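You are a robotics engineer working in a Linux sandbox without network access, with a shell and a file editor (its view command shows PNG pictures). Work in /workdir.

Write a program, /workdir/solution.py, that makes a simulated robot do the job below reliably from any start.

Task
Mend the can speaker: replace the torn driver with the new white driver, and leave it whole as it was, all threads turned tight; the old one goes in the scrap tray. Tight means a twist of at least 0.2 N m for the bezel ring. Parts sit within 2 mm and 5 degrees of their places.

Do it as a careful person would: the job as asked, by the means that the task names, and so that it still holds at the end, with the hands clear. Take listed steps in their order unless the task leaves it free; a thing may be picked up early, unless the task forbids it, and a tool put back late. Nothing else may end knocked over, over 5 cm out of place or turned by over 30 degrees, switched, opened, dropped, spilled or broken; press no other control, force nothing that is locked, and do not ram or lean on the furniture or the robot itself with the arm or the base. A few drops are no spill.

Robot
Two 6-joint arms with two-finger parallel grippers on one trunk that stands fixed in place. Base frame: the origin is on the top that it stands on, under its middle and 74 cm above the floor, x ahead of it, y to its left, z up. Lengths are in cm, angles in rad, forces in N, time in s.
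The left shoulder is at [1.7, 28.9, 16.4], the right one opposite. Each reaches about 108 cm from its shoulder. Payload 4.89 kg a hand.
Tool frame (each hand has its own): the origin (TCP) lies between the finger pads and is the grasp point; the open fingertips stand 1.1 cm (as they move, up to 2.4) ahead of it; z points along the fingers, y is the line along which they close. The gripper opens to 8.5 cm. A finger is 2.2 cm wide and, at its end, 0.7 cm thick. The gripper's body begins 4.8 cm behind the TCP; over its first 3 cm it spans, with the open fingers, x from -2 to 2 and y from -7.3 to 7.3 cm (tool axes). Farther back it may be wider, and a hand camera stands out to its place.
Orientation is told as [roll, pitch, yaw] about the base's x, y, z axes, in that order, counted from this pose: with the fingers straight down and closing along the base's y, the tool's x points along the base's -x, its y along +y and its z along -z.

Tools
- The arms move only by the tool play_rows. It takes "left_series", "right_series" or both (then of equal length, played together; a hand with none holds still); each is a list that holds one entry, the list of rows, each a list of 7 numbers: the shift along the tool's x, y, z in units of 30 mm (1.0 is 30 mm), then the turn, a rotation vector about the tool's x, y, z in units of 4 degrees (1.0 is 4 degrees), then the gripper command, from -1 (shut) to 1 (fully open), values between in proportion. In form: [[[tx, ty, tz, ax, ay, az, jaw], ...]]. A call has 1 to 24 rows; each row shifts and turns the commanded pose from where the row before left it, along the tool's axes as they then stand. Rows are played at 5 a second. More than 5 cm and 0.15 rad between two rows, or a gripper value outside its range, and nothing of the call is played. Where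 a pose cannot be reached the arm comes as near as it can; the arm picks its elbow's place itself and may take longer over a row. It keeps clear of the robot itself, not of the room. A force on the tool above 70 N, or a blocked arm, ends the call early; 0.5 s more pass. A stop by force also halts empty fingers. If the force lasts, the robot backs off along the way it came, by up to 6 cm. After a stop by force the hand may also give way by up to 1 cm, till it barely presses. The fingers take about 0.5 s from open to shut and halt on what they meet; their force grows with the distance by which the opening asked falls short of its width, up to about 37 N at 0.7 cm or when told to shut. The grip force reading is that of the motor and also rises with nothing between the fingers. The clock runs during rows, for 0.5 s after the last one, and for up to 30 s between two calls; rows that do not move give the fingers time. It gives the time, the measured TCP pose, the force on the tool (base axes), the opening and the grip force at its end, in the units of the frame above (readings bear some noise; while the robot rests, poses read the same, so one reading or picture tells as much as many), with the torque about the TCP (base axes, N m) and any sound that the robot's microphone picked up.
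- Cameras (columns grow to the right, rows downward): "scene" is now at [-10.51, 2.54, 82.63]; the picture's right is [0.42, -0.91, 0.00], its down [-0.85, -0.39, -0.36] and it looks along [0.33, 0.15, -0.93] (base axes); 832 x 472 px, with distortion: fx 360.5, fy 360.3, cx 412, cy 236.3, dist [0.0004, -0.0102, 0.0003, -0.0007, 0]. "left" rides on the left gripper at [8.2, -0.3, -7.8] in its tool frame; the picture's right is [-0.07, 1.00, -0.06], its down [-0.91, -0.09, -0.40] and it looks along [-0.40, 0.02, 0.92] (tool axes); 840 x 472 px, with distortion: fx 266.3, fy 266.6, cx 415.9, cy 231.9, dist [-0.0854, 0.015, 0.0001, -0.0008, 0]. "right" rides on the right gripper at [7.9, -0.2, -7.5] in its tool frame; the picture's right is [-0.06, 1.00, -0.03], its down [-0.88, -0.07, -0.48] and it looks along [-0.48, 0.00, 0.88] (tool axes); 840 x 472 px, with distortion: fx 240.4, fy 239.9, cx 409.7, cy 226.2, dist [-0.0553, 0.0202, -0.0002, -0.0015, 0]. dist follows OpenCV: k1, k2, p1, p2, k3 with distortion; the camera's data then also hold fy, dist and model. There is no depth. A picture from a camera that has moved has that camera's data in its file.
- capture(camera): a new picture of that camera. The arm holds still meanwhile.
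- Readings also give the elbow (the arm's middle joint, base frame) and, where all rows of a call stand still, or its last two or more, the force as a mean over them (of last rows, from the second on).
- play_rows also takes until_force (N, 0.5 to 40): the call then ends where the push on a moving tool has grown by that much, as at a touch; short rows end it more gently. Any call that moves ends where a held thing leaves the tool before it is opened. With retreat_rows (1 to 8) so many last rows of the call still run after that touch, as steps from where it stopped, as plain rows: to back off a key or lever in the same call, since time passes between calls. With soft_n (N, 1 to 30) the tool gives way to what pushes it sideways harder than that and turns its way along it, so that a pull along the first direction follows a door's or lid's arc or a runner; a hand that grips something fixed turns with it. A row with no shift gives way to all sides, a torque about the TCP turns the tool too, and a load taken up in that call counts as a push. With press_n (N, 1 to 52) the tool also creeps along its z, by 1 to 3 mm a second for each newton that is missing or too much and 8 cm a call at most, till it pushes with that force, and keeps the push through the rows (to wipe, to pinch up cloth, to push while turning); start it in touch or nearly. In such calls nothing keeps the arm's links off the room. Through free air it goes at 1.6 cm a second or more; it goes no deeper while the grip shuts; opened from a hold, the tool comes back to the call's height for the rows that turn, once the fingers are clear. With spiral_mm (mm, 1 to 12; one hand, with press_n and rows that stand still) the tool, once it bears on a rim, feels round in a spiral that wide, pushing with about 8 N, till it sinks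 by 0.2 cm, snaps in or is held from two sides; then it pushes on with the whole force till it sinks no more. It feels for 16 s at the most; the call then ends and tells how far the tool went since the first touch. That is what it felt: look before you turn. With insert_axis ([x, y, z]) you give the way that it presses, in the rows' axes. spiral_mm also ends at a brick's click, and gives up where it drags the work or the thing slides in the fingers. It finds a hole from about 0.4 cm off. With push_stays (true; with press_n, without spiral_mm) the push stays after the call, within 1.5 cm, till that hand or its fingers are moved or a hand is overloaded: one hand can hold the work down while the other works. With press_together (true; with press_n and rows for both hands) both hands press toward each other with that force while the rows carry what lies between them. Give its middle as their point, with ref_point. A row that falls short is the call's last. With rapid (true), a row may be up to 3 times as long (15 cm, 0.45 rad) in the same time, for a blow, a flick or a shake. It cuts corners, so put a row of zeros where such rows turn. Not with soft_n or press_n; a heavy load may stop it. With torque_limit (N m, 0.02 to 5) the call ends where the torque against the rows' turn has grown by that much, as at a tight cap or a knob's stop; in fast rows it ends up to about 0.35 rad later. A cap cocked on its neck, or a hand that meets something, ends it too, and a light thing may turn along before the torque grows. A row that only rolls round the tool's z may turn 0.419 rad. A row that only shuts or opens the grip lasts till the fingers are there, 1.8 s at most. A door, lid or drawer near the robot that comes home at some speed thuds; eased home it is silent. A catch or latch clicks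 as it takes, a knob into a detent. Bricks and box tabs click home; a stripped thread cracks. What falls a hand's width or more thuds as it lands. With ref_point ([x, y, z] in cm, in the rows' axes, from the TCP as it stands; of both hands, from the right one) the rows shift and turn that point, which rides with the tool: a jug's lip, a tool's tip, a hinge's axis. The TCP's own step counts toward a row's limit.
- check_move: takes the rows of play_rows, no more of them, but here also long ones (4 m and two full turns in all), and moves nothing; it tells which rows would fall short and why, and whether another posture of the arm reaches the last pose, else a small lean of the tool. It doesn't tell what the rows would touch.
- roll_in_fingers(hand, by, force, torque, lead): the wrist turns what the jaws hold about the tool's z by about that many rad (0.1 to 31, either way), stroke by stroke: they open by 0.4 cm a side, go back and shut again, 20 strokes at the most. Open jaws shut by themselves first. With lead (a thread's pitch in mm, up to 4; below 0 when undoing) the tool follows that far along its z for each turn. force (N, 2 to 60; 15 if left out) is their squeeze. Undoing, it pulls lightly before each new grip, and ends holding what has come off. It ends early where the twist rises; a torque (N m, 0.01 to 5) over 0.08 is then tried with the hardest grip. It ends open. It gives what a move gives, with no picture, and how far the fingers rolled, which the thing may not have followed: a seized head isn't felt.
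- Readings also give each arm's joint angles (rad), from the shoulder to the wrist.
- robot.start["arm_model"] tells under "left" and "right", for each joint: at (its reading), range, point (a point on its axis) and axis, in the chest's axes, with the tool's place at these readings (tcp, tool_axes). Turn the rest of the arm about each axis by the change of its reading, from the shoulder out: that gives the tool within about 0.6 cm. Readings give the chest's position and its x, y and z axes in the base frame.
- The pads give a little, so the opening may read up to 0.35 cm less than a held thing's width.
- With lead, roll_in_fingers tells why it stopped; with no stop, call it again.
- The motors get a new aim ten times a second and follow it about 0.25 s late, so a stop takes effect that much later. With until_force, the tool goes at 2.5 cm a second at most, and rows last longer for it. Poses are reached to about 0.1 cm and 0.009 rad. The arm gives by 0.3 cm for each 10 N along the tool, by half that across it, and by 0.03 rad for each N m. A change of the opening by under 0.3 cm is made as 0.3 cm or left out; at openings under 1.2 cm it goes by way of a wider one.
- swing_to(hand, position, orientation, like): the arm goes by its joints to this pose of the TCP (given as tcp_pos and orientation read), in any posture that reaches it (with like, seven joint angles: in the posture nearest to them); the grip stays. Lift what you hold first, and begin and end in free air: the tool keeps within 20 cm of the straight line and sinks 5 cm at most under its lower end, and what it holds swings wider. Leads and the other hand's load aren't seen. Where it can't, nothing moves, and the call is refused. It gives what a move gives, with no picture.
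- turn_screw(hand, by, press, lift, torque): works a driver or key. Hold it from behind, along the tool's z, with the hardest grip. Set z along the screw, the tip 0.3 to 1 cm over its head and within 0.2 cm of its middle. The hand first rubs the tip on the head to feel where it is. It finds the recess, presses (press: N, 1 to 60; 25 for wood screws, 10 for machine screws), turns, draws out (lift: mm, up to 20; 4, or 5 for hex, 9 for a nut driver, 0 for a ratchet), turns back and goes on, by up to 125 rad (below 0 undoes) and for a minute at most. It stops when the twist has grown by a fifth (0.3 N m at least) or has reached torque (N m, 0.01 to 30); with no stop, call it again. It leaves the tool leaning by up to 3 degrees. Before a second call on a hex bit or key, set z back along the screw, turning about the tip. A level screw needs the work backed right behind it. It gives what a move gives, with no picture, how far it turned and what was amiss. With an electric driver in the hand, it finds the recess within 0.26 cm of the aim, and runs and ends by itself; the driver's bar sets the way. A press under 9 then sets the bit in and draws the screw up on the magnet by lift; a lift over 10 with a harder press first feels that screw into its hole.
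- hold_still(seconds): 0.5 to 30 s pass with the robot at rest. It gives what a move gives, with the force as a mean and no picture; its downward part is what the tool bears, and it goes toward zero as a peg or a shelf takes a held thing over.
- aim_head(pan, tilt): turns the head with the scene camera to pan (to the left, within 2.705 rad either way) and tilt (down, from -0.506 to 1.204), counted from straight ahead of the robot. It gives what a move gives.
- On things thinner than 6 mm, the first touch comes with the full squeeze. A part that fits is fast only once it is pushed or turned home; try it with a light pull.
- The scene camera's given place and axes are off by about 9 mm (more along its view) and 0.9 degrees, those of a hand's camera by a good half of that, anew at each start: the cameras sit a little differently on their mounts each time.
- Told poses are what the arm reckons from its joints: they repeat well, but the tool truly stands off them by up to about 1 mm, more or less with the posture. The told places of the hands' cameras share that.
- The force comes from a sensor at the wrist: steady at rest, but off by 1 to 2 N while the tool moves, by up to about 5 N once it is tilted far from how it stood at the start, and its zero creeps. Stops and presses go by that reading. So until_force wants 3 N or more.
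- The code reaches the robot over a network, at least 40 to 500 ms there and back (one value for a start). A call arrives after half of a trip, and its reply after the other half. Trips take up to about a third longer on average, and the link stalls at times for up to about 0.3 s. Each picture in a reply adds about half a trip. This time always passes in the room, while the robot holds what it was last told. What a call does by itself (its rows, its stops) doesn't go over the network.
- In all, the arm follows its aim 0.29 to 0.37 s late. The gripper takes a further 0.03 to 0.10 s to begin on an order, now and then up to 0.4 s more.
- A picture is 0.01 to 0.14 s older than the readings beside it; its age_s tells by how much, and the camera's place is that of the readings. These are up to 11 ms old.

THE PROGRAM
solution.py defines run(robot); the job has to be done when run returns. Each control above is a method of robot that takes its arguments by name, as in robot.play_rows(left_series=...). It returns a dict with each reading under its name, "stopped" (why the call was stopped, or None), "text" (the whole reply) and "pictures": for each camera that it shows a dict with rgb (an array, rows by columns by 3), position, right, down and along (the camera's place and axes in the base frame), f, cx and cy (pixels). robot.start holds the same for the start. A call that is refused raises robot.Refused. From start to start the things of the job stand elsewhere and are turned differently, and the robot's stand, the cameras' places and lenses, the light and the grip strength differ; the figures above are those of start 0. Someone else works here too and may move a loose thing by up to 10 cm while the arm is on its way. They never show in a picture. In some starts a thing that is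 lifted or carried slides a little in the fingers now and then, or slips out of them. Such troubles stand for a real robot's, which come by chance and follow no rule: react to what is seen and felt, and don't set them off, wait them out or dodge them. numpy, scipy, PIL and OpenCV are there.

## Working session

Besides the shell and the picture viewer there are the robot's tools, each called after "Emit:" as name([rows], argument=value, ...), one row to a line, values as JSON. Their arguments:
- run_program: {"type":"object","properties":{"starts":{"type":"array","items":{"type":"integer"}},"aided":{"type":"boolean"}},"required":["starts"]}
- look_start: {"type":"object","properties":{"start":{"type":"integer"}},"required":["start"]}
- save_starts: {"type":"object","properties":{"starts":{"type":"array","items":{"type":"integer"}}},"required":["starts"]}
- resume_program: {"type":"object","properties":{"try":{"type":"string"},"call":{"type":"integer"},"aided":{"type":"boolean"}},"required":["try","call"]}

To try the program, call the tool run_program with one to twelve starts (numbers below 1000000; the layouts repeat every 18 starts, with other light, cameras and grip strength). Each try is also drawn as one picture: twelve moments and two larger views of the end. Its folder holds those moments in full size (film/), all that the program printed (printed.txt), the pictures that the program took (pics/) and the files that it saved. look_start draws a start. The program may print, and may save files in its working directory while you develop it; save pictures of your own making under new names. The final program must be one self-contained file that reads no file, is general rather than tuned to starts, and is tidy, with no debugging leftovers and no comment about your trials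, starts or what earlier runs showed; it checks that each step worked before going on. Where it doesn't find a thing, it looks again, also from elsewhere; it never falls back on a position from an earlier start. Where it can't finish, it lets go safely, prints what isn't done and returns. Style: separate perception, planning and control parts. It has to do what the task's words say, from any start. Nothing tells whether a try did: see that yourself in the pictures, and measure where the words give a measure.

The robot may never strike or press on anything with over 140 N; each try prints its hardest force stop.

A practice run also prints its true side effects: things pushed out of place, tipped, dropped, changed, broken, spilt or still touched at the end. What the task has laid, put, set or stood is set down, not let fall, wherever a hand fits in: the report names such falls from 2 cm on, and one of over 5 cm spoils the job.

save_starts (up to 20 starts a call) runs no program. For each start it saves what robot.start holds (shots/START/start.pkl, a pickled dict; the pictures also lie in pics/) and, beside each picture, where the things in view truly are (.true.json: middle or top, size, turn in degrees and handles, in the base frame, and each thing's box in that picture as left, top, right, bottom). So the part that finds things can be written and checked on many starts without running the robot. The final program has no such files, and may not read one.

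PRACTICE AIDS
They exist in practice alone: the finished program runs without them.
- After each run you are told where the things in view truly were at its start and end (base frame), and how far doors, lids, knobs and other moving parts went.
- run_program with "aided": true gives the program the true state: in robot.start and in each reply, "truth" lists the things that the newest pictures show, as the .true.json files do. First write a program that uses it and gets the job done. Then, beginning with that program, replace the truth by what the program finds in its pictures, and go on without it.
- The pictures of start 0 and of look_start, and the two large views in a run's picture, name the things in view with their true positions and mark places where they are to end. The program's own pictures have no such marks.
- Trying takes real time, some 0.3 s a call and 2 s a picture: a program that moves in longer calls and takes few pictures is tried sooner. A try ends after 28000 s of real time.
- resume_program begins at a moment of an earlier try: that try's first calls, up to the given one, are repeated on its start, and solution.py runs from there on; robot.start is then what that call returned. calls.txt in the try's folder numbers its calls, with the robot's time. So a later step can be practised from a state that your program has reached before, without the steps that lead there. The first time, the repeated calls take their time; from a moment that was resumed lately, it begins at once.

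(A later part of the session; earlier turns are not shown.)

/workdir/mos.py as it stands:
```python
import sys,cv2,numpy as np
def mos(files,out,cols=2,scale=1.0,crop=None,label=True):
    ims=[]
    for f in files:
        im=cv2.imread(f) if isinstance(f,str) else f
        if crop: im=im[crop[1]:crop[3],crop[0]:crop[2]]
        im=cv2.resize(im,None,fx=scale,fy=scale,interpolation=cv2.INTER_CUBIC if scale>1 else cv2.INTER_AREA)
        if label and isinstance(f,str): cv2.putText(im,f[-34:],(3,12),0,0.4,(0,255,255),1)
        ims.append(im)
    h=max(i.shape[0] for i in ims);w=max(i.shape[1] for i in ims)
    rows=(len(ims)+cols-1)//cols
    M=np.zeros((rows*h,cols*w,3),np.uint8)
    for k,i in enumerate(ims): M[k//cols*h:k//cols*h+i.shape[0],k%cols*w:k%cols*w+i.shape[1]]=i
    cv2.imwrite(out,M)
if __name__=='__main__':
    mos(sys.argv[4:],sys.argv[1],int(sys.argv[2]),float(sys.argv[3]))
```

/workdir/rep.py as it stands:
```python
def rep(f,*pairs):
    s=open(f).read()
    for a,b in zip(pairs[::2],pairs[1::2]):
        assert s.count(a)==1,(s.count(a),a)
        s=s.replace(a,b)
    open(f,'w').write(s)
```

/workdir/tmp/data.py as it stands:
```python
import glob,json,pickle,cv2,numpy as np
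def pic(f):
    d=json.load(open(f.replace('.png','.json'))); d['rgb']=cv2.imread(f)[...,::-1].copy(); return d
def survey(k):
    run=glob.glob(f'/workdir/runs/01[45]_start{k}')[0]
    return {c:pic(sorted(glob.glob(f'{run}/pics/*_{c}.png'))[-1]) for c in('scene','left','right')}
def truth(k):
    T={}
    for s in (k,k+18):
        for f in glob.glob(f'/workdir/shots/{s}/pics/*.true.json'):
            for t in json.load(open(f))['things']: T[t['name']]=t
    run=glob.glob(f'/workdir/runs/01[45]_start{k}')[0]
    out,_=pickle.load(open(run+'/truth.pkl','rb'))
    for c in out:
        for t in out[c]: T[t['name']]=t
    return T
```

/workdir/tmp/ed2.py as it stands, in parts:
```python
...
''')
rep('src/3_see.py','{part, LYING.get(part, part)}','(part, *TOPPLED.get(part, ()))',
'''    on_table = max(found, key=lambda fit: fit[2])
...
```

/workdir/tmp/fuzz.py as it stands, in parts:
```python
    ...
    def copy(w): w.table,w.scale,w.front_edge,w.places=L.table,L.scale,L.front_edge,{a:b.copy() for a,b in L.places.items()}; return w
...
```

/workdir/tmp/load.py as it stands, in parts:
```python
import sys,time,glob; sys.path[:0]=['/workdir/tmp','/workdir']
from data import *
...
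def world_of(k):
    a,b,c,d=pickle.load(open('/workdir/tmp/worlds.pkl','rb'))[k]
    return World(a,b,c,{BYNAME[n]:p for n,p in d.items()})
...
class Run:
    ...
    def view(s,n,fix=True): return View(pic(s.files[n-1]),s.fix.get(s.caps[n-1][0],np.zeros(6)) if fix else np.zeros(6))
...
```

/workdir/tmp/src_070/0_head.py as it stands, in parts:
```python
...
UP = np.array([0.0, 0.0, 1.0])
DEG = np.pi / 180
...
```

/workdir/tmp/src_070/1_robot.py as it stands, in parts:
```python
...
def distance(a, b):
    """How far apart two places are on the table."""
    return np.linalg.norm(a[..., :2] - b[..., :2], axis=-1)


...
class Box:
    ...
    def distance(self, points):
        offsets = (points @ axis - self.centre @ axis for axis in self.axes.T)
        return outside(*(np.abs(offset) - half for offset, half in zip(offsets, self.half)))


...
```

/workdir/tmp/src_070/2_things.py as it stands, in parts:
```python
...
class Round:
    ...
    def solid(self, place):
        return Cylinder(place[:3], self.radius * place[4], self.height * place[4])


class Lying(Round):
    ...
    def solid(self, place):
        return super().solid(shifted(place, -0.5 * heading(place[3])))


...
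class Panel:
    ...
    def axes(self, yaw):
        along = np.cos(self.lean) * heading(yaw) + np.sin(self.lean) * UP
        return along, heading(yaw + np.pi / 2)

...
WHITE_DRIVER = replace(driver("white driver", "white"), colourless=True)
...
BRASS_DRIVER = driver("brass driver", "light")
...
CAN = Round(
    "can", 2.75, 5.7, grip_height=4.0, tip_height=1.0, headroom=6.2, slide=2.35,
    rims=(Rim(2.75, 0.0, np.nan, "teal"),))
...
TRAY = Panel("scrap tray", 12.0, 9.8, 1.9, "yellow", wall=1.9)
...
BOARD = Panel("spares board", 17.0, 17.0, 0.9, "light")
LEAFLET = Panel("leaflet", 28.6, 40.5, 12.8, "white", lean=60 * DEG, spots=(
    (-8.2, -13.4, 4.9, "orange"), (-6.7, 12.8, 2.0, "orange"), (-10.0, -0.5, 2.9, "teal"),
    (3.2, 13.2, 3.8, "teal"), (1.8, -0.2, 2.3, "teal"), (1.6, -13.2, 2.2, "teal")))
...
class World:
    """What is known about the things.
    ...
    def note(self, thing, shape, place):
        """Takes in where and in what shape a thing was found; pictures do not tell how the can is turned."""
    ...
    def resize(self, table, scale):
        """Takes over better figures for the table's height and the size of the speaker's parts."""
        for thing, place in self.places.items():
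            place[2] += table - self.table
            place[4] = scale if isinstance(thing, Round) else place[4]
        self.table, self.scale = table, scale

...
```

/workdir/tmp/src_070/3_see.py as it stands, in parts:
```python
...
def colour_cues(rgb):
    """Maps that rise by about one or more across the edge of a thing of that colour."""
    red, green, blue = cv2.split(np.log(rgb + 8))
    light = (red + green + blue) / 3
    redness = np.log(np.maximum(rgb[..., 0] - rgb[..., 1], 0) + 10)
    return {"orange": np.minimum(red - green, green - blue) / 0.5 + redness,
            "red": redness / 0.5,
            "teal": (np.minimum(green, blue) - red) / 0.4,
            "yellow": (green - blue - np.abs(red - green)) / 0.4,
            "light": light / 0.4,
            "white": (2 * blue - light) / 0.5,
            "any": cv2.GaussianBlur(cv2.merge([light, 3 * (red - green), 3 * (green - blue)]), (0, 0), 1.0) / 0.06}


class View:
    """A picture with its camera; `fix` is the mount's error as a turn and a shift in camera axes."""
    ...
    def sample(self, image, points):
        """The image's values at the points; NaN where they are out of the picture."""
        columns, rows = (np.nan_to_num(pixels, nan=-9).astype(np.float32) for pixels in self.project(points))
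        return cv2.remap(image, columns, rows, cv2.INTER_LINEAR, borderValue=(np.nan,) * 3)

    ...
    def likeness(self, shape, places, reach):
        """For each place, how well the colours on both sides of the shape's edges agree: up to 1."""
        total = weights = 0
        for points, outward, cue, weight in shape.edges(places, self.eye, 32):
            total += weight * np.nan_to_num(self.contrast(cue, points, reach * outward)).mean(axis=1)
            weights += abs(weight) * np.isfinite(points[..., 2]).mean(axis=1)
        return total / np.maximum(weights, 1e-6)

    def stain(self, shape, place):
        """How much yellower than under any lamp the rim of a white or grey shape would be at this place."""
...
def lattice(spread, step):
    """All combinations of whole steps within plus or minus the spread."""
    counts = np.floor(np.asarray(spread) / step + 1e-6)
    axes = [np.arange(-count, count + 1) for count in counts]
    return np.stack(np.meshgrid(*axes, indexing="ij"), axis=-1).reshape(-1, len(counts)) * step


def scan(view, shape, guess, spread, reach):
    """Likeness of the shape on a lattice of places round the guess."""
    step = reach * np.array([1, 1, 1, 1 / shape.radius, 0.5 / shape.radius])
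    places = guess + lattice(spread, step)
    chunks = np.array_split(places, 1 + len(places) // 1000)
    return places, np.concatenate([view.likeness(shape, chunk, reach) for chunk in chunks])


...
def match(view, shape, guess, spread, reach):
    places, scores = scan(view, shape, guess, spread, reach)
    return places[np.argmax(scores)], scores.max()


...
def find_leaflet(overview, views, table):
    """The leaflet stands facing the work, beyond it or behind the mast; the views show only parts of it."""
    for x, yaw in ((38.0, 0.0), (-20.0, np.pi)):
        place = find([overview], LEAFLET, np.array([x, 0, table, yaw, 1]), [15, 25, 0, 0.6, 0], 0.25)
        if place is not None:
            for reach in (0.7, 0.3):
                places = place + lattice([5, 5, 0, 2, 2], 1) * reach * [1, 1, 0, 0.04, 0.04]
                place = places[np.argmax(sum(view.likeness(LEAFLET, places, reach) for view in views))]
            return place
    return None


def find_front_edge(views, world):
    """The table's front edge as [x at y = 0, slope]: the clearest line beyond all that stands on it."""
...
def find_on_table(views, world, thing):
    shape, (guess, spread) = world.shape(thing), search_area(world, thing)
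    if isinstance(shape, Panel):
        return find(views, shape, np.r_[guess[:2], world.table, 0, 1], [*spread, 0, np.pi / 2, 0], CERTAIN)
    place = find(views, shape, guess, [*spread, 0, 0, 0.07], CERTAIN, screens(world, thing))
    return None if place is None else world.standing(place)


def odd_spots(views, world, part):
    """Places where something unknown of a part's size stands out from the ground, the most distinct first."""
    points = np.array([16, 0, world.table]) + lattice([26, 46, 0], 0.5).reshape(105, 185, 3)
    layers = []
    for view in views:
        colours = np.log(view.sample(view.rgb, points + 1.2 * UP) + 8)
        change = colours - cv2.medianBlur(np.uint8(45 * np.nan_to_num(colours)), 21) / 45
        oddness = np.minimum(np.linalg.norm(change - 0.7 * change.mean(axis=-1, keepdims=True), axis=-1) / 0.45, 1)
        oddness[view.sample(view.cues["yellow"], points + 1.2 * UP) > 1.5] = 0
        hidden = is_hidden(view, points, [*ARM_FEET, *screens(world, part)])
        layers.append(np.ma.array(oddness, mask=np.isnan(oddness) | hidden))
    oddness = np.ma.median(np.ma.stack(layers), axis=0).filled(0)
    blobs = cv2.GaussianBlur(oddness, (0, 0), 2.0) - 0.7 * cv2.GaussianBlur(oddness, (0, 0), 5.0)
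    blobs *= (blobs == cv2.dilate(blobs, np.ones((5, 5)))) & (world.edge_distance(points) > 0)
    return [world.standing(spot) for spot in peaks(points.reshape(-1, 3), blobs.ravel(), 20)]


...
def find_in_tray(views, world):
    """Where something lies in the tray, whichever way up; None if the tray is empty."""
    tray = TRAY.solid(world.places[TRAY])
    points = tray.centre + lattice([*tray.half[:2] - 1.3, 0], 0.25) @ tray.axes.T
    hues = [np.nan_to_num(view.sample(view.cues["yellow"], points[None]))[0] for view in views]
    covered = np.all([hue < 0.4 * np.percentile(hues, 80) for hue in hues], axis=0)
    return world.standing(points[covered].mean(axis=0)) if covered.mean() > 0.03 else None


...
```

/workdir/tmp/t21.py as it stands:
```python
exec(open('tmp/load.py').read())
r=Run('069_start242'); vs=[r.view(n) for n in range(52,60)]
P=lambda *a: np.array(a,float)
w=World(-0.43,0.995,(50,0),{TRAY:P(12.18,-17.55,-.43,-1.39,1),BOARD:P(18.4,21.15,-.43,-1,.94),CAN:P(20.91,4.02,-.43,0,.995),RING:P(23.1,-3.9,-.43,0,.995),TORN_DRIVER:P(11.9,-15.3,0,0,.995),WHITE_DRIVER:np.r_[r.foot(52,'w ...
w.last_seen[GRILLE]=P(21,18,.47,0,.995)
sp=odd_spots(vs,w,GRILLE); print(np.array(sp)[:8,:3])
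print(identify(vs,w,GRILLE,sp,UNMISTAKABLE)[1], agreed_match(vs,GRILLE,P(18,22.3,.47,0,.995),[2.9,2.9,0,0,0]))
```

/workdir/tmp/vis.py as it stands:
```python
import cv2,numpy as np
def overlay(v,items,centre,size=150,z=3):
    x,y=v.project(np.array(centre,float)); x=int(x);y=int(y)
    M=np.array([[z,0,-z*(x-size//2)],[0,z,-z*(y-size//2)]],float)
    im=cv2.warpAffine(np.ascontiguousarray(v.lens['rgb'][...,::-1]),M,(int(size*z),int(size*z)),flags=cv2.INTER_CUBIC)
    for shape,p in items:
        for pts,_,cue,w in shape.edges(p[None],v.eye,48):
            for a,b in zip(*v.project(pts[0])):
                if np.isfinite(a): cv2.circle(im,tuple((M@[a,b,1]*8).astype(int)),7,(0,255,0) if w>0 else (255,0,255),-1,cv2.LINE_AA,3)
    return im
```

```bash
cd /workdir && python3 - <<'E'
import sys; sys.path[:0]=['/workdir/tmp','/workdir']
from rep import rep
rep('src/3_see.py',
'''"yellow": (green - blue - np.abs(red - green)) / 0.4,''','''"yellow": yellowness / 0.4,''',
'''    return {"orange"''','''    yellowness = np.log(np.maximum(np.minimum(rgb[..., 0], rgb[..., 1]) - rgb[..., 2], 0) + 10)
    return {"orange"''',
'''        oddness[view.sample(view.cues["yellow"], points + 1.2 * UP) > 1.5] = 0
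''','''        red, green, blue = cv2.split(colours)
        tray_coloured = green - blue - np.abs(red - green) > 0.6
        oddness[tray_coloured] = 0
''',
'''hue < 0.4 * np.percentile(hues, 80) for hue''','''hue < np.percentile(hues, 80) - 2.0 for hue''')
E
cat > tmp/t25.py <<'E'
exec(open('tmp/load.py').read())
import os
F=pickle.load(open('tmp/firsts.pkl','rb')); out=[]
def cov(views,place,drop):
    tray = TRAY.solid(place); points = tray.centre + lattice([*tray.half[:2] - 1.3, 0], 0.25) @ tray.axes.T
    hues = [np.nan_to_num(view.sample(view.cues["yellow"], points[None]))[0] for view in views]
    return np.all([hue < np.percentile(hues, 80)-drop for hue in hues], axis=0).mean()
for st,fs in sorted(F.items())[int(sys.argv[1])::2]:
    w0=world_of(st%18); vs=[View(pic(f)) for f in fs[1:]]
    p=find_on_table(vs,World(),TRAY); e=np.inf if p is None else distance(p,w0.places[TRAY])
    dy=(p[3]-w0.places[TRAY][3]+np.pi/2)%np.pi-np.pi/2
    false=0; gap=9
    for v in vs:
        pl,sc=scan(v,TRAY,np.array([16,0,0,0,1.]),[25,45,0,np.pi/2,0],1.2); far=distance(pl,w0.places[TRAY])>8
        k=np.argmax(np.where(far,sc,-9)); gap=min(gap,sc[~far].max()-sc[k]); false=max(false,match(v,TRAY,pl[k],[2.4,2.4,0,.18,.07],.45)[1])
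    out.append((st,e,dy,false,gap,*[cov(vs,p,d) for d in (1.5,2,2.5)]))
np.save('tmp/t25_%s.npy'%sys.argv[1],out)
E
(python3 tmp/t25.py 0 & python3 tmp/t25.py 1; wait); python3 -c "
import numpy as np
np.set_printoptions(precision=2,suppress=True,linewidth=200)
A=np.vstack([np.load('tmp/t25_%d.npy'%i) for i in (0,1)])
for j,n,s in ((1,'err',-1),(2,'yaw',-1),(2,'yaw',1),(3,'false',-1),(4,'gap',1),(5,'cov1.5',-1),(6,'cov2',-1),(7,'cov2.5',-1)):
    o=np.argsort(s*A[:,j])[:9]; print(n,' '.join('%.3f(%d/%d)'%(A[i,j],A[i,0],A[i,0]%18) for i in o))
"
```

```text
err 1.373(3016/10) 1.366(3034/10) 1.316(219/3) 1.299(194/14) 1.291(128/2) 1.204(182/2) 1.172(237/3) 1.171(226/10) 1.105(236/2)
yaw 0.097(112/4) 0.087(166/4) 0.058(7/7) 0.043(209/11) 0.043(227/11) 0.039(4/4) 0.039(202/4) 0.039(128/2) 0.039(164/2)
yaw -0.039(135/9) -0.039(153/9) -0.039(207/9) -0.039(222/6) -0.039(15/15) -0.039(168/6) -0.039(204/6) -0.029(224/8) -0.029(242/8)
false 0.651(238/4) 0.645(112/4) 0.641(3028/4) 0.638(219/3) 0.624(180/0) 0.613(108/0) 0.612(139/13) 0.607(138/12) 0.604(13/13)
gap 0.186(3007/1) 0.190(3021/15) 0.212(115/7) 0.242(235/1) 0.275(177/15) 0.275(1/1) 0.284(3025/1) 0.293(109/1) 0.299(204/6)
cov1.5 0.024(213/15) 0.019(195/15) 0.015(123/15) 0.014(159/15) 0.010(3021/15) 0.005(15/15) 0.003(177/15) 0.003(141/15) 0.003(105/15)
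cov2 0.019(213/15) 0.016(195/15) 0.014(159/15) 0.011(123/15) 0.007(3021/15) 0.005(15/15) 0.003(177/15) 0.003(141/15) 0.003(105/15)
cov2.5 0.019(213/15) 0.013(195/15) 0.011(159/15) 0.010(123/15) 0.006(3021/15) 0.004(15/15) 0.003(141/15) 0.001(177/15) 0.001(105/15)
```

```bash
cd /workdir && cat > tmp/t26.py <<'E'
exec(open('tmp/load.py').read())
def cov(views,place,drop):
    tray = TRAY.solid(place); points = tray.centre + lattice([*tray.half[:2] - 1.3, 0], 0.25) @ tray.axes.T
    hues = [np.nan_to_num(view.sample(view.cues["yellow"], points[None]))[0] for view in views]
    return np.all([hue < np.percentile(hues, 80)-drop for hue in hues], axis=0).mean()
rows=pickle.load(open('tmp/t20.pkl','rb')); last={}
for d,n,_,_ in rows: last[d]=n
out=[]
for d,n in last.items():
    r=Run(d); T=r.caps[n][1]
    if 'torn driver' not in T or 'scrap' not in T: continue
    tb=T['can speaker']['foot_top_z'][0]; tray=np.r_[T['scrap']['top'][:2],tb,T['scrap']['yaw']*DEG,1]; td=np.array(T['torn driver']['centre'])
    if distance(td,tray)>5: continue
    vs=[r.view(n),r.view(n+1)]; w=World(tb,1.03,(50,0),{},[]); w.last_seen[TRAY]=tray
    p=find_on_table(vs,w,TRAY); w.places[TRAY]=p; q=find_in_tray(vs,w)
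    s=max(match(v,TRAY,p,[.6,.6,0,0,0],.45)[1] for v in vs)
    out.append((cov(vs,p,2),cov(vs,p,1.5),9 if q is None else distance(q,td),distance(p,tray),s,T['torn driver']['tilt'],d))
print(len(out))
for j,s in ((0,1),(2,-1),(3,-1),(4,1)):
    for o in sorted(out,key=lambda o:s*o[j])[:5]: print(j,np.array(o[:6]),o[6])
print([np.round(o[:3],2) for o in out if o[5]>20])
E
time python3 tmp/t26.py
```

```text
Traceback (most recent call last):
  File "/workdir/tmp/t26.py", line 15, in <module>
    p=find_on_table(vs,w,TRAY); w.places[TRAY]=p; q=find_in_tray(vs,w)
                                                    ~~~~~~~~~~~~^^^^^^
  File "/workdir/src/3_see.py", line 282, in find_in_tray
    tray = TRAY.solid(world.places[TRAY])
  File "/workdir/src/2_things.py", line 106, in solid
    along, across = self.axes(place[3])
                              ~~~~~^^^
TypeError: 'NoneType' object is not subscriptable

real	0m12.712s
user	0m12.586s
sys	0m0.212s
```

```bash
cd /workdir && sed -i 's/    p=find_on_table(vs,w,TRAY); w.places/    p=find_on_table(vs,w,TRAY)\n    if p is None: print("NONE",d,n,tray,[match(v,TRAY,tray,[2.4,2.4,0,.18,.07],.45)[1] for v in vs],r.files[n-1]); continue\n    w.places/' tmp/t26.py && time python3 tmp/t26.py
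```

```text
NONE 045_start184 86 [ 3.9  21.9  -0.5   0.73  1.  ] [np.float64(0.0), np.float64(0.0)] /workdir/runs/045_start184/pics/406_left.png
NONE 045_start186 128 [14.5  19.6  -0.6   1.38  1.  ] [np.float64(0.4679054915904999), np.float64(0.5391321182250977)] /workdir/runs/045_start186/pics/538_left.png
NONE 045_start193 153 [13.5  28.1  -0.1   1.62  1.  ] [np.float64(0.3742075562477112), np.float64(0.3726882338523865)] /workdir/runs/045_start193/pics/786_left.png
NONE 045_start194 103 [ 6.6  15.2  -0.2   1.76  1.  ] [np.float64(0.0), np.float64(0.026402713730931282)] /workdir/runs/045_start194/pics/529_left.png
103
0 [ 0.05  0.06  0.53  0.23  0.95 63.  ] 036_start127
0 [0.08 0.14 1.21 0.22 0.94 0.  ] 047_start205
0 [0.09 0.16 0.82 0.22 0.99 0.  ] 043_start164
0 [0.09 0.15 1.11 0.22 0.99 0.  ] 043_start169
0 [0.09 0.13 1.41 0.   0.98 0.  ] 045_start192
2 [0.17 0.21 2.16 0.87 1.   0.  ] 047_start207
2 [0.18 0.21 1.92 0.32 1.   0.  ] 052_start231
2 [0.18 0.21 1.86 0.38 0.95 0.  ] 039_start159
2 [0.34 0.37 1.86 0.45 0.92 0.  ] 037_start142
2 [0.18 0.22 1.75 0.32 0.99 0.  ] 050_start213
3 [0.17 0.21 2.16 0.87 1.   0.  ] 047_start207
3 [0.1  0.13 1.66 0.57 0.92 0.  ] 039_start153
3 [ 0.12  0.14  0.9   0.5   0.99 63.  ] 045_start189
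3 [0.34 0.37 1.86 0.45 0.92 0.  ] 037_start142
3 [0.18 0.21 1.86 0.38 0.95 0.  ] 039_start159
4 [0.12 0.15 0.89 0.23 0.89 0.  ] 047_start206
4 [0.34 0.37 1.86 0.45 0.92 0.  ] 037_start142
4 [0.1  0.13 1.66 0.57 0.92 0.  ] 039_start153
4 [0.22 0.25 0.57 0.   0.92 0.  ] 047_start196
4 [0.1  0.14 1.26 0.   0.92 0.  ] 044_start174
[array([0.05, 0.06, 0.53]), array([0.2 , 0.22, 0.37]), array([0.14, 0.15, 0.3 ]), array([0.13, 0.15, 0.49]), array([0.13, 0.16, 0.14]), array([0.12, 0.14, 0.9 ]), array([0.22, 0.25, 0.56]), array([0.15, 0.2 , 0.9 ]), array([0.14, 0.16, 0.24]), array([0.14, 0.18, 0.41]), array([0.14, 0.16, 0.41])]
real	0m25.416s
user	0m24.697s
sys	0m0.476s
```

```bash
cd /workdir && sed -i 's/np.percentile(hues, 80) - 2.0 for/np.percentile(hues, 80) - 1.8 for/' src/3_see.py && python3 -c "
import cv2,numpy as np
fs=['045_start184/pics/406','045_start186/pics/538','045_start193/pics/786','045_start194/pics/529']
R=[]
for f in fs:
    a=cv2.imread('runs/'+f+'_left.png'); import glob
    L=sorted(glob.glob('runs/'+f[:-3]+'*.png')); b=cv2.imread(L[L.index('runs/'+f+'_left.png')+1])
    R.append(cv2.resize(np.hstack([a,b]),None,fx=.55,fy=.55,interpolation=cv2.INTER_AREA))
cv2.imwrite('tmp/o.png',np.vstack(R))"
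```

```text
(no output)
```

View /workdir/tmp/o.png

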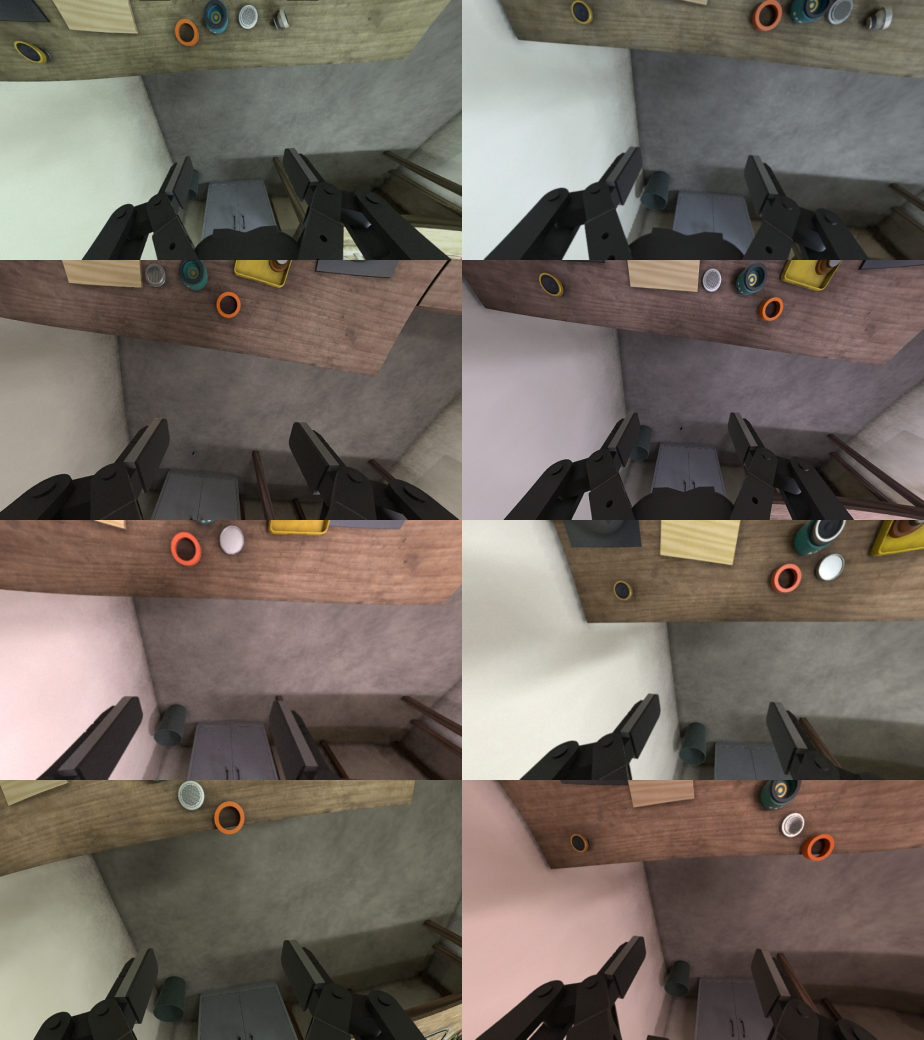

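```bash
cd /workdir && cat > tmp/t27.py <<'E'
exec(open('tmp/load.py').read())
F=pickle.load(open('tmp/firsts.pkl','rb')); out={}
for st,fs in sorted(F.items())[int(sys.argv[1])::2]:
    vs=[View(pic(f)) for f in fs]; w=World(); o={}
    lf=find_leaflet(vs[0],vs[1:],0.)
    if lf is not None: w.places[LEAFLET]=lf; o['ls']=match(vs[0],LEAFLET,lf,[3,3,0,.06,.07],.45)[1]
    for t in (TRAY,BOARD,CAN,WHITE_DRIVER,BRASS_DRIVER):
        p=find_on_table(vs[1:],w,t)
        if p is not None: w.note(t,t,p)
    o['edge']=find_front_edge(vs,w); o.update({a.name:b for a,b in w.places.items()}); out[st]=o
pickle.dump(out,open('tmp/t27_%s.pkl'%sys.argv[1],'wb'))
E
export OMP_NUM_THREADS=1 OPENBLAS_NUM_THREADS=1; (python3 tmp/t27.py 0 & python3 tmp/t27.py 1; wait); cat > tmp/t28.py <<'E'
exec(open('tmp/load.py').read())
O={}; [O.update(pickle.load(open('tmp/t27_%d.pkl'%i,'rb'))) for i in (0,1)]
print('leaflet score',sorted((round(float(o.get('ls',0)),2),s) for s,o in O.items())[:10])
for t in (LEAFLET,TRAY,BOARD,CAN,WHITE_DRIVER,BRASS_DRIVER):
    miss=[(s,s%18) for s,o in O.items() if t.name not in o and t in world_of(s%18).places]
    E=sorted(((round(float(distance(o[t.name],world_of(s%18).places[t])),1) if t in world_of(s%18).places else -1,s,s%18) for s,o in O.items() if t.name in o),reverse=True)
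    print(t.name,'missing',miss[:20],'worst',E[:8])
for k in range(18): print(k,np.array([o['edge'][0] for s,o in O.items() if s%18==k]),np.array([o['edge'][1] for s,o in O.items() if s%18==k]))
E
python3 tmp/t28.py
```

```text
Still running in the background as job /tmp/bash_jobs.1000/5dcf7ada2828 (pid 25033).
```

```bash
cat /tmp/bash_jobs.1000/5dcf7ada2828/stdout /tmp/bash_jobs.1000/5dcf7ada2828/stderr | cut -c1-330
```

```text
leaflet score [(0.29, 199), (0.32, 3009), (0.34, 148), (0.34, 161), (0.35, 184), (0.36, 109), (0.36, 235), (0.36, 3007), (0.37, 142), (0.37, 178)]
leaflet missing [] worst [(2.4, 13, 13), (2.2, 155, 11), (2.1, 232, 16), (2.1, 7, 7), (1.8, 230, 14), (1.7, 238, 4), (1.6, 3016, 10), (1.6, 178, 16)]
scrap tray missing [] worst [(1.4, 3034, 10), (1.4, 3016, 10), (1.3, 219, 3), (1.3, 194, 14), (1.3, 128, 2), (1.2, 237, 3), (1.2, 226, 10), (1.2, 182, 2)]
spares board missing [] worst [(2.0, 243, 9), (1.7, 210, 12), (1.7, 138, 12), (1.6, 3018, 12), (1.6, 173, 11), (1.5, 217, 1), (1.4, 227, 11), (1.4, 105, 15)]
can missing [] worst [(1.5, 138, 12), (1.2, 3018, 12), (1.1, 210, 12), (1.0, 3016, 10), (1.0, 128, 2), (1.0, 121, 13), (1.0, 17, 17), (1.0, 5, 5)]
white driver missing [] worst [(2.4, 193, 13), (1.3, 3018, 12), (1.3, 210, 12), (1.3, 138, 12), (1.3, 121, 13), (1.2, 151, 7), (1.2, 140, 14), (1.1, 3022, 16)]
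brass driver missing [] worst [(30.9, 193, 13), (3.0, 105, 15), (2.6, 175, 13), (2.3, 213, 15), (2.3, 177, 15), (2.3, 173, 11), (2.2, 141, 15), (2.1, 3021, 15)]
0 [29.  30.  30.  31.  29.5 31.  29.5 30.  30.5 30.  30. ] [-0.08 -0.06 -0.06 -0.06 -0.06 -0.08 -0.06 -0.08 -0.08 -0.08 -0.06]
1 [28.5 28.5 28.5 29.5 28.5 28.5 29.  29.5 28.5 27.5] [0.08 0.06 0.08 0.04 0.06 0.06 0.06 0.08 0.08 0.06]
2 [59.5 60.  59.  56.  59.5 53.5 57.5 60.  55.  58.5 59.5] [ 0.16  0.12  0.1  -0.08  0.12  0.14  0.04 -0.06  0.02  0.1   0.06]
3 [57.  58.  55.  59.  56.  57.5 54.5 60.  55.5 60.  58.5] [ 0.04 -0.4   0.02 -0.36 -0.08 -0.34  0.1  -0.26  0.12 -0.28 -0.24]
4 [30.  31.  30.  29.5 30.  29.  30.5 30.  29.5 30. ] [0.04 0.02 0.04 0.02 0.02 0.04 0.   0.02 0.02 0.04]
5 [28.5 28.  29.5 27.5 29.  29.5 29.5 28. ] [0.04 0.04 0.04 0.04 0.04 0.04 0.04 0.06]
6 [34.5 33.5 34.5 35.  34.  34.  35.  34.5 35.5 34. ] [0.12 0.1  0.12 0.14 0.12 0.14 0.16 0.12 0.1  0.12]
7 [55.  59.  50.  60.  59.  56.5 56.  60.  60. ] [ 0.02 -0.12  0.34  0.32  0.26 -0.02  0.06 -0.24 -0.24]
8 [56.5 55.5 59.5 59.5 59.5 55.  59.5 60.  58.  59.5] [-0.22 -0.28  0.24 -0.4  -0.4   0.4  -0.24  0.16 -0.16  0.08]
9 [51.5 60.  57.  56.  60.  59.  55.  59.  56.5] [ 0.02 -0.12  0.22  0.18  0.2   0.08  0.02  0.08  0.08]
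10 [33.  32.  32.  31.5 31.5 32.  31.5 33.5 32.5 32.  32. ] [-0.04 -0.04 -0.06 -0.06 -0.04 -0.04 -0.04 -0.04 -0.04 -0.06 -0.06]
11 [49.  60.  60.  49.5 57.5 49.5 55.  59.  50.5] [-0.24  0.14  0.12 -0.18  0.14 -0.24  0.   -0.4  -0.32]
12 [52.5 52.5 56.5 52.  52.5 52.5 53.  59.  52. ] [ 0.   -0.02 -0.02 -0.04 -0.02 -0.04 -0.02 -0.04 -0.02]
13 [32.5 33.5 34.  34.  34.5 34.  33.5 34.  34.  33.5] [-0.04 -0.02 -0.02 -0.02 -0.04 -0.02 -0.04 -0.04 -0.04 -0.04]
14 [31.  31.  31.  31.  31.5 30.5 30.5 31.5 31.  30.5] [-0.1  -0.14 -0.1  -0.12 -0.1  -0.12 -0.12 -0.12 -0.1  -0.1 ]
15 [58.  57.  58.  60.  57.5 56.  58.5 58.  56.5 57.5] [0.12 0.12 0.12 0.12 0.1  0.1  0.1  0.08 0.1  0.12]
16 [33.5 34.5 35.  35.  34.  35.5 35.5 34.5 34.5 36. ] [0.12 0.12 0.12 0.12 0.1  0.12 0.12 0.1  0.12 0.12]
17 [55.  58.  55.  60.  60.  58.  58.5 55.  59. ] [ 0.16 -0.16  0.06 -0.28 -0.3   0.12  0.02  0.04 -0.18]
```

```bash
cd /workdir && cat > tmp/t29.py <<'E'
exec(open('tmp/load.py').read())
F=pickle.load(open('tmp/firsts.pkl','rb')); out={}
for st,fs in sorted(F.items())[int(sys.argv[1])::2]:
    vs=[View(pic(f)) for f in fs]; o=[]
    for x,yaw in ((38.,0.),(-20.,np.pi)):
        p,s0=match(vs[0],LEAFLET,np.array([x,0,0,yaw,1]),[15,25,0,.6,0],1.2)
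        p,s1=match(vs[0],LEAFLET,p,[2.4,2.4,0,1.4/LEAFLET.radius,.07],.45)
        for reach in (0.7, 0.3):
            places = p + lattice([5, 5, 0, 2, 2], 1) * reach * [1, 1, 0, 0.04, 0.04]
            sc=sum(view.likeness(LEAFLET, places, reach) for view in vs[1:]); p = places[np.argmax(sc)]
        o.append((s0,s1,sc.max()/2,distance(p,world_of(st%18).places[LEAFLET])))
    out[st]=np.array(o)
pickle.dump(out,open('tmp/t29_%s.pkl'%sys.argv[1],'wb'))
E
export OMP_NUM_THREADS=1 OPENBLAS_NUM_THREADS=1; time (python3 tmp/t29.py 0 & python3 tmp/t29.py 1; wait); cat > tmp/t30.py <<'E'
exec(open('tmp/load.py').read())
O={}; [O.update(pickle.load(open('tmp/t29_%d.pkl'%i,'rb'))) for i in (0,1)]
for h in (0,1):
  for true in (1,0):
    L=[(s,o[h]) for s,o in O.items() if (o[h,3]<5)==true]
    for j in range(3):
        L.sort(key=lambda x:x[1][j]*(1 if true else -1)); print('front back'.split()[h],'true' if true else 'false',j,len(L),' '.join('%.2f(%d)'%(o[j],s) for s,o in L[:6]),'med %.2f'%L[len(L)//2][1][j])
Q={}; [Q.update(pickle.load(open('tmp/t27_%d.pkl'%i,'rb'))) for i in (0,1)]
print(Q[193],Q[175]); F=pickle.load(open('tmp/firsts.pkl','rb'))
cv2.imwrite('tmp/o.png',np.vstack([np.hstack([cv2.imread(f)[:,:832] for f in F[193][1:]]),np.hstack([cv2.imread(F[s][0]) for s in (3009,161)])]))
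E
python3 tmp/t30.py
```

```text
front true 0 87 0.52(164) 0.53(7) 0.59(2) 0.60(110) 0.60(151) 0.60(9) med 0.69
front true 1 87 0.49(7) 0.55(223) 0.56(169) 0.58(205) 0.58(151) 0.60(241) med 0.68
front true 2 87 0.17(7) 0.25(182) 0.25(169) 0.25(147) 0.26(164) 0.26(223) med 0.34
front false 0 90 0.17(239) 0.17(202) 0.17(109) 0.17(196) 0.17(149) 0.16(168) med 0.13
front false 1 90 0.15(132) 0.15(121) 0.15(239) 0.14(196) 0.14(114) 0.14(211) med 0.11
front false 2 90 0.11(168) 0.11(109) 0.09(202) 0.09(3034) 0.09(104) 0.09(162) med 0.07
back true 0 90 0.31(184) 0.31(148) 0.33(235) 0.35(109) 0.36(3007) 0.37(214) med 0.50
back true 1 90 0.32(148) 0.36(235) 0.37(109) 0.37(184) 0.38(3025) 0.40(3007) med 0.49
back true 2 90 0.05(198) 0.07(3007) 0.08(3011) 0.08(163) 0.08(3006) 0.09(109) med 0.18
back false 0 87 0.18(227) 0.17(3018) 0.17(195) 0.17(174) 0.16(209) 0.16(11) med 0.14
back false 1 87 0.15(227) 0.14(147) 0.13(195) 0.12(191) 0.12(3008) 0.12(173) med 0.10
back false 2 87 0.08(152) 0.08(174) 0.08(243) 0.07(192) 0.07(3018) 0.07(120) med 0.05
{'ls': np.float64(0.562420654296875), 'edge': array([34.  , -0.02]), 'leaflet': array([-13.7 ,   9.  ,   0.  ,   3.17,   0.95]), 'scrap tray': array([13.6 , 27.82,  0.  ,  1.61,  1.03]), 'spares board': array([ 10.  , -16.8 ,   0.  ,   1.46,   1.06]), 'can': array([ 2.9 , 10.9 ,  0.  ,  0.  ,  1.03]), 'white driver': array([  0.4 , -23.2 ,   0.9 ,   0.  ,   1.03]), 'brass driver': array([  1.  , -20.4 ,   0.9 ,   0.  ,   1.03])} {'ls': np.float64(0.4678015232086182), 'edge': array([34.  , -0.02]), 'leaflet': array([-12.65,   9.05,   0.  ,   3.17,   0.93]), 'scrap tray': array([13.6 , 28.57,  0.  , -1.49,  1.  ]), 'spares board': array([ 10.52, -16.05,   0.  ,  -0.1 ,   1.06]), 'can': array([ 3.2 , 11.8 ,  0.  ,  0.  ,  1.03]), 'white driver':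 array([  1.3 , -20.  ,   0.9 ,   0.  ,   1.03]), 'brass driver': array([ 26.5 , -35.4 ,   0.  ,   0.  ,   1.03])}
real	1m15.826s
user	2m28.959s
sys	0m0.628s
```

View /workdir/tmp/o.png

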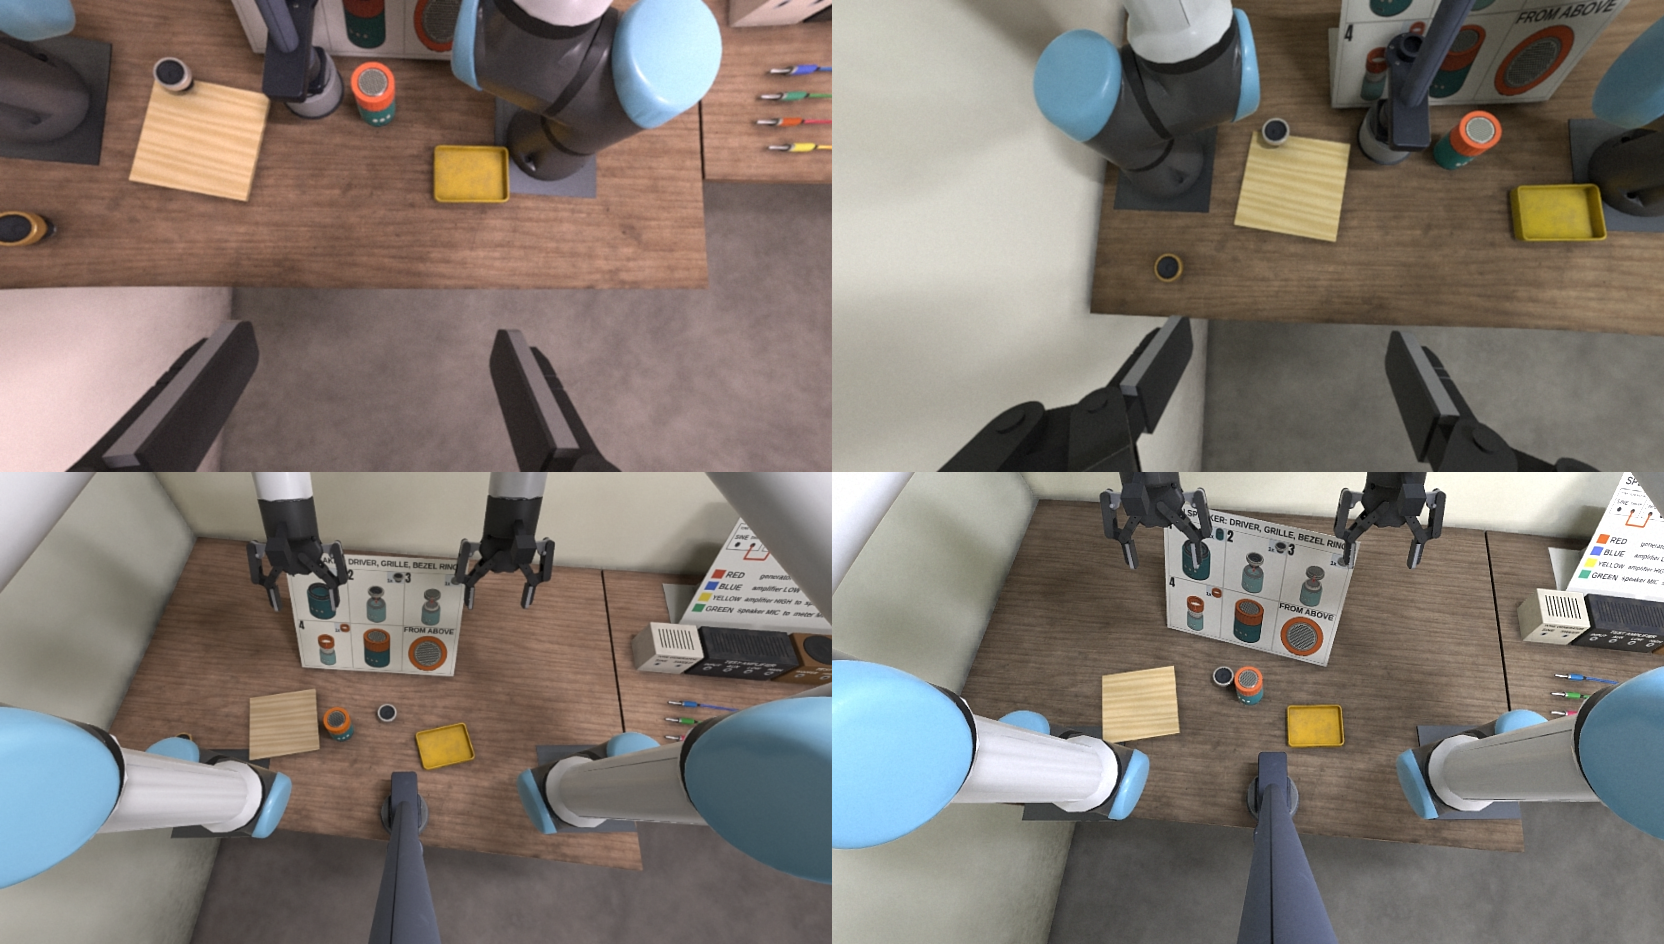

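```bash
cd /workdir && cat > tmp/t31.py <<'E'
exec(open('tmp/load.py').read())
F=pickle.load(open('tmp/firsts.pkl','rb'))
for f in F[193][1:]:
    v=View(pic(f)); p,s=match(v,WHITE_DRIVER,np.array([1,-21.5,.3,0,1.03]),[3,3,0,0,.1],.2); print(p,s,v.stain(WHITE_DRIVER,p))
W=[];B=[]
for st,fs in F.items():
    w=world_of(st%18); a=[];b=[]
    for f in fs[1:]:
        v=View(pic(f))
        for t,L in ((WHITE_DRIVER,a),(BRASS_DRIVER,b)):
            if t in w.places:
                g=w.places[t].copy(); g[2]=.3; p,s=match(v,WHITE_DRIVER,g,[3,3,0,0,.1],.2); L.append((s,v.stain(WHITE_DRIVER,p)))
    W.append((max(s-2*x for s,x in a),min(x for s,x in a),max(x for s,x in a if s>.7),st))
    if b: B.append((max(s-2*x for s,x in b),st))
print(np.array(sorted(W)[:5])); print(np.array(sorted(W,key=lambda w:-w[2])[:5])); print(np.array(sorted(B)[-6:]))
E
python3 tmp/t31.py; grep "found\|mount" runs/045_start193/log.txt | head -12 | cut -c1-190
```

```text
[  0.4  -23.3    0.3    0.     1.12] 0.9226700067520142 0.0
[  1.   -20.3    0.3    0.     1.08] 0.9006712436676025 0.0
[[  0.86   0.     0.   166.  ]
 [  0.86   0.     0.   204.  ]
 [  0.87   0.     0.   230.  ]
 [  0.88   0.     0.   184.  ]
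 [  0.89   0.     0.   234.  ]]
[[0.9  0.   0.   0.  ]
 [0.93 0.   0.   1.  ]
 [0.98 0.   0.   2.  ]
 [0.98 0.   0.   3.  ]
 [0.94 0.   0.   4.  ]]
[[   0.5  3028.  ]
 [   0.5   162.  ]
 [   0.52  238.  ]
 [   0.56  114.  ]
 [   0.59 3007.  ]
 [   0.72    6.  ]]
   9.0 #10     found scrap tray pic 4 [13.6  27.82  0.   -1.49  1.  ] err [ 0.1  -0.28  0.1 ]
   9.0 #10     found spares board pic 4 [ 10.   -16.8    0.     1.46   1.06] err [0.  0.2 0.1]
   9.0 #10     found can pic 4 [ 2.9  10.9   0.    0.    1.03] err [-0.  -0.6  0.1]
   9.0 #10     found white driver pic 4 [  0.4  -23.2    0.9    0.     1.03] err [-0.9 -2.8  0.2]
   9.0 #10     found brass driver pic 4 [  1.   -20.4    0.9    0.     1.03] err [-25.5  17.4   1. ]
  74.5 #40    mount (array([-0.26,  0.1 , -0.23]), array([ 0.51, -0.62,  1.61])) (array([-0.27, -0.28,  0.01]), array([ 0.03, -0.15, -0.53])) [ 2.91 11.4   8.28] 1.111 {'name': 'bezel ring',
  74.5 #45     found scrap tray pic 21 [13.38 27.82 -0.05 -1.55  0.99] err [-0.12 -0.28  0.05]
  74.5 #45     found spares board pic 21 [ 10.   -17.02  -0.05  -0.12   1.06] err [ 0.   -0.02  0.05]
  74.5 #45     found white driver pic 21 [  0.9  -20.9    0.85   0.     1.11] err [-0.4  -0.5   0.15]
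  74.5 #45     found brass driver pic 21 [ 26.5  -37.8   -0.05   0.     1.11] err [0.   0.   0.05]
 280.0 #134    found white driver pic 30 None err 
```

```bash
cd /workdir && sed -i 's/\[15, 25, 0, 0.6, 0\], 0.25)/[15, 25, 0, 0.6, 0], 0.22)/' src/3_see.py && ./build.sh && md5sum solution.py && awk 'length>120' solution.py | wc -l && diff solution.py tmp/solution_070.py; python3 tmp/t21.py | tail -1
```

```text
1945 solution.py
2d25f8cb583929b0f2eaecde8021bf46  solution.py
0
495d494
<     yellowness = np.log(np.maximum(np.minimum(rgb[..., 0], rgb[..., 1]) - rgb[..., 2], 0) + 10)
499c498
<             "yellow": yellowness / 0.4,
---
>             "yellow": (green - blue - np.abs(red - green)) / 0.4,
675c674
<         place = find([overview], LEAFLET, np.array([x, 0, table, yaw, 1]), [15, 25, 0, 0.6, 0], 0.22)
---
>         place = find([overview], LEAFLET, np.array([x, 0, table, yaw, 1]), [15, 25, 0, 0.6, 0], 0.25)
722,724c721
<         red, green, blue = cv2.split(colours)
<         tray_coloured = green - blue - np.abs(red - green) > 0.6
<         oddness[tray_coloured] = 0
---
>         oddness[view.sample(view.cues["yellow"], points + 1.2 * UP) > 1.5] = 0
767c764
<     covered = np.all([hue < np.percentile(hues, 80) - 1.8 for hue in hues], axis=0)
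---
>     covered = np.all([hue < 0.4 * np.percentile(hues, 80) for hue in hues], axis=0)
[18.12 22.26  0.47  0.    0.99] (array([18.12, 22.18,  0.47,  0.  ,  0.99]), np.float64(0.8774963780945423))
```

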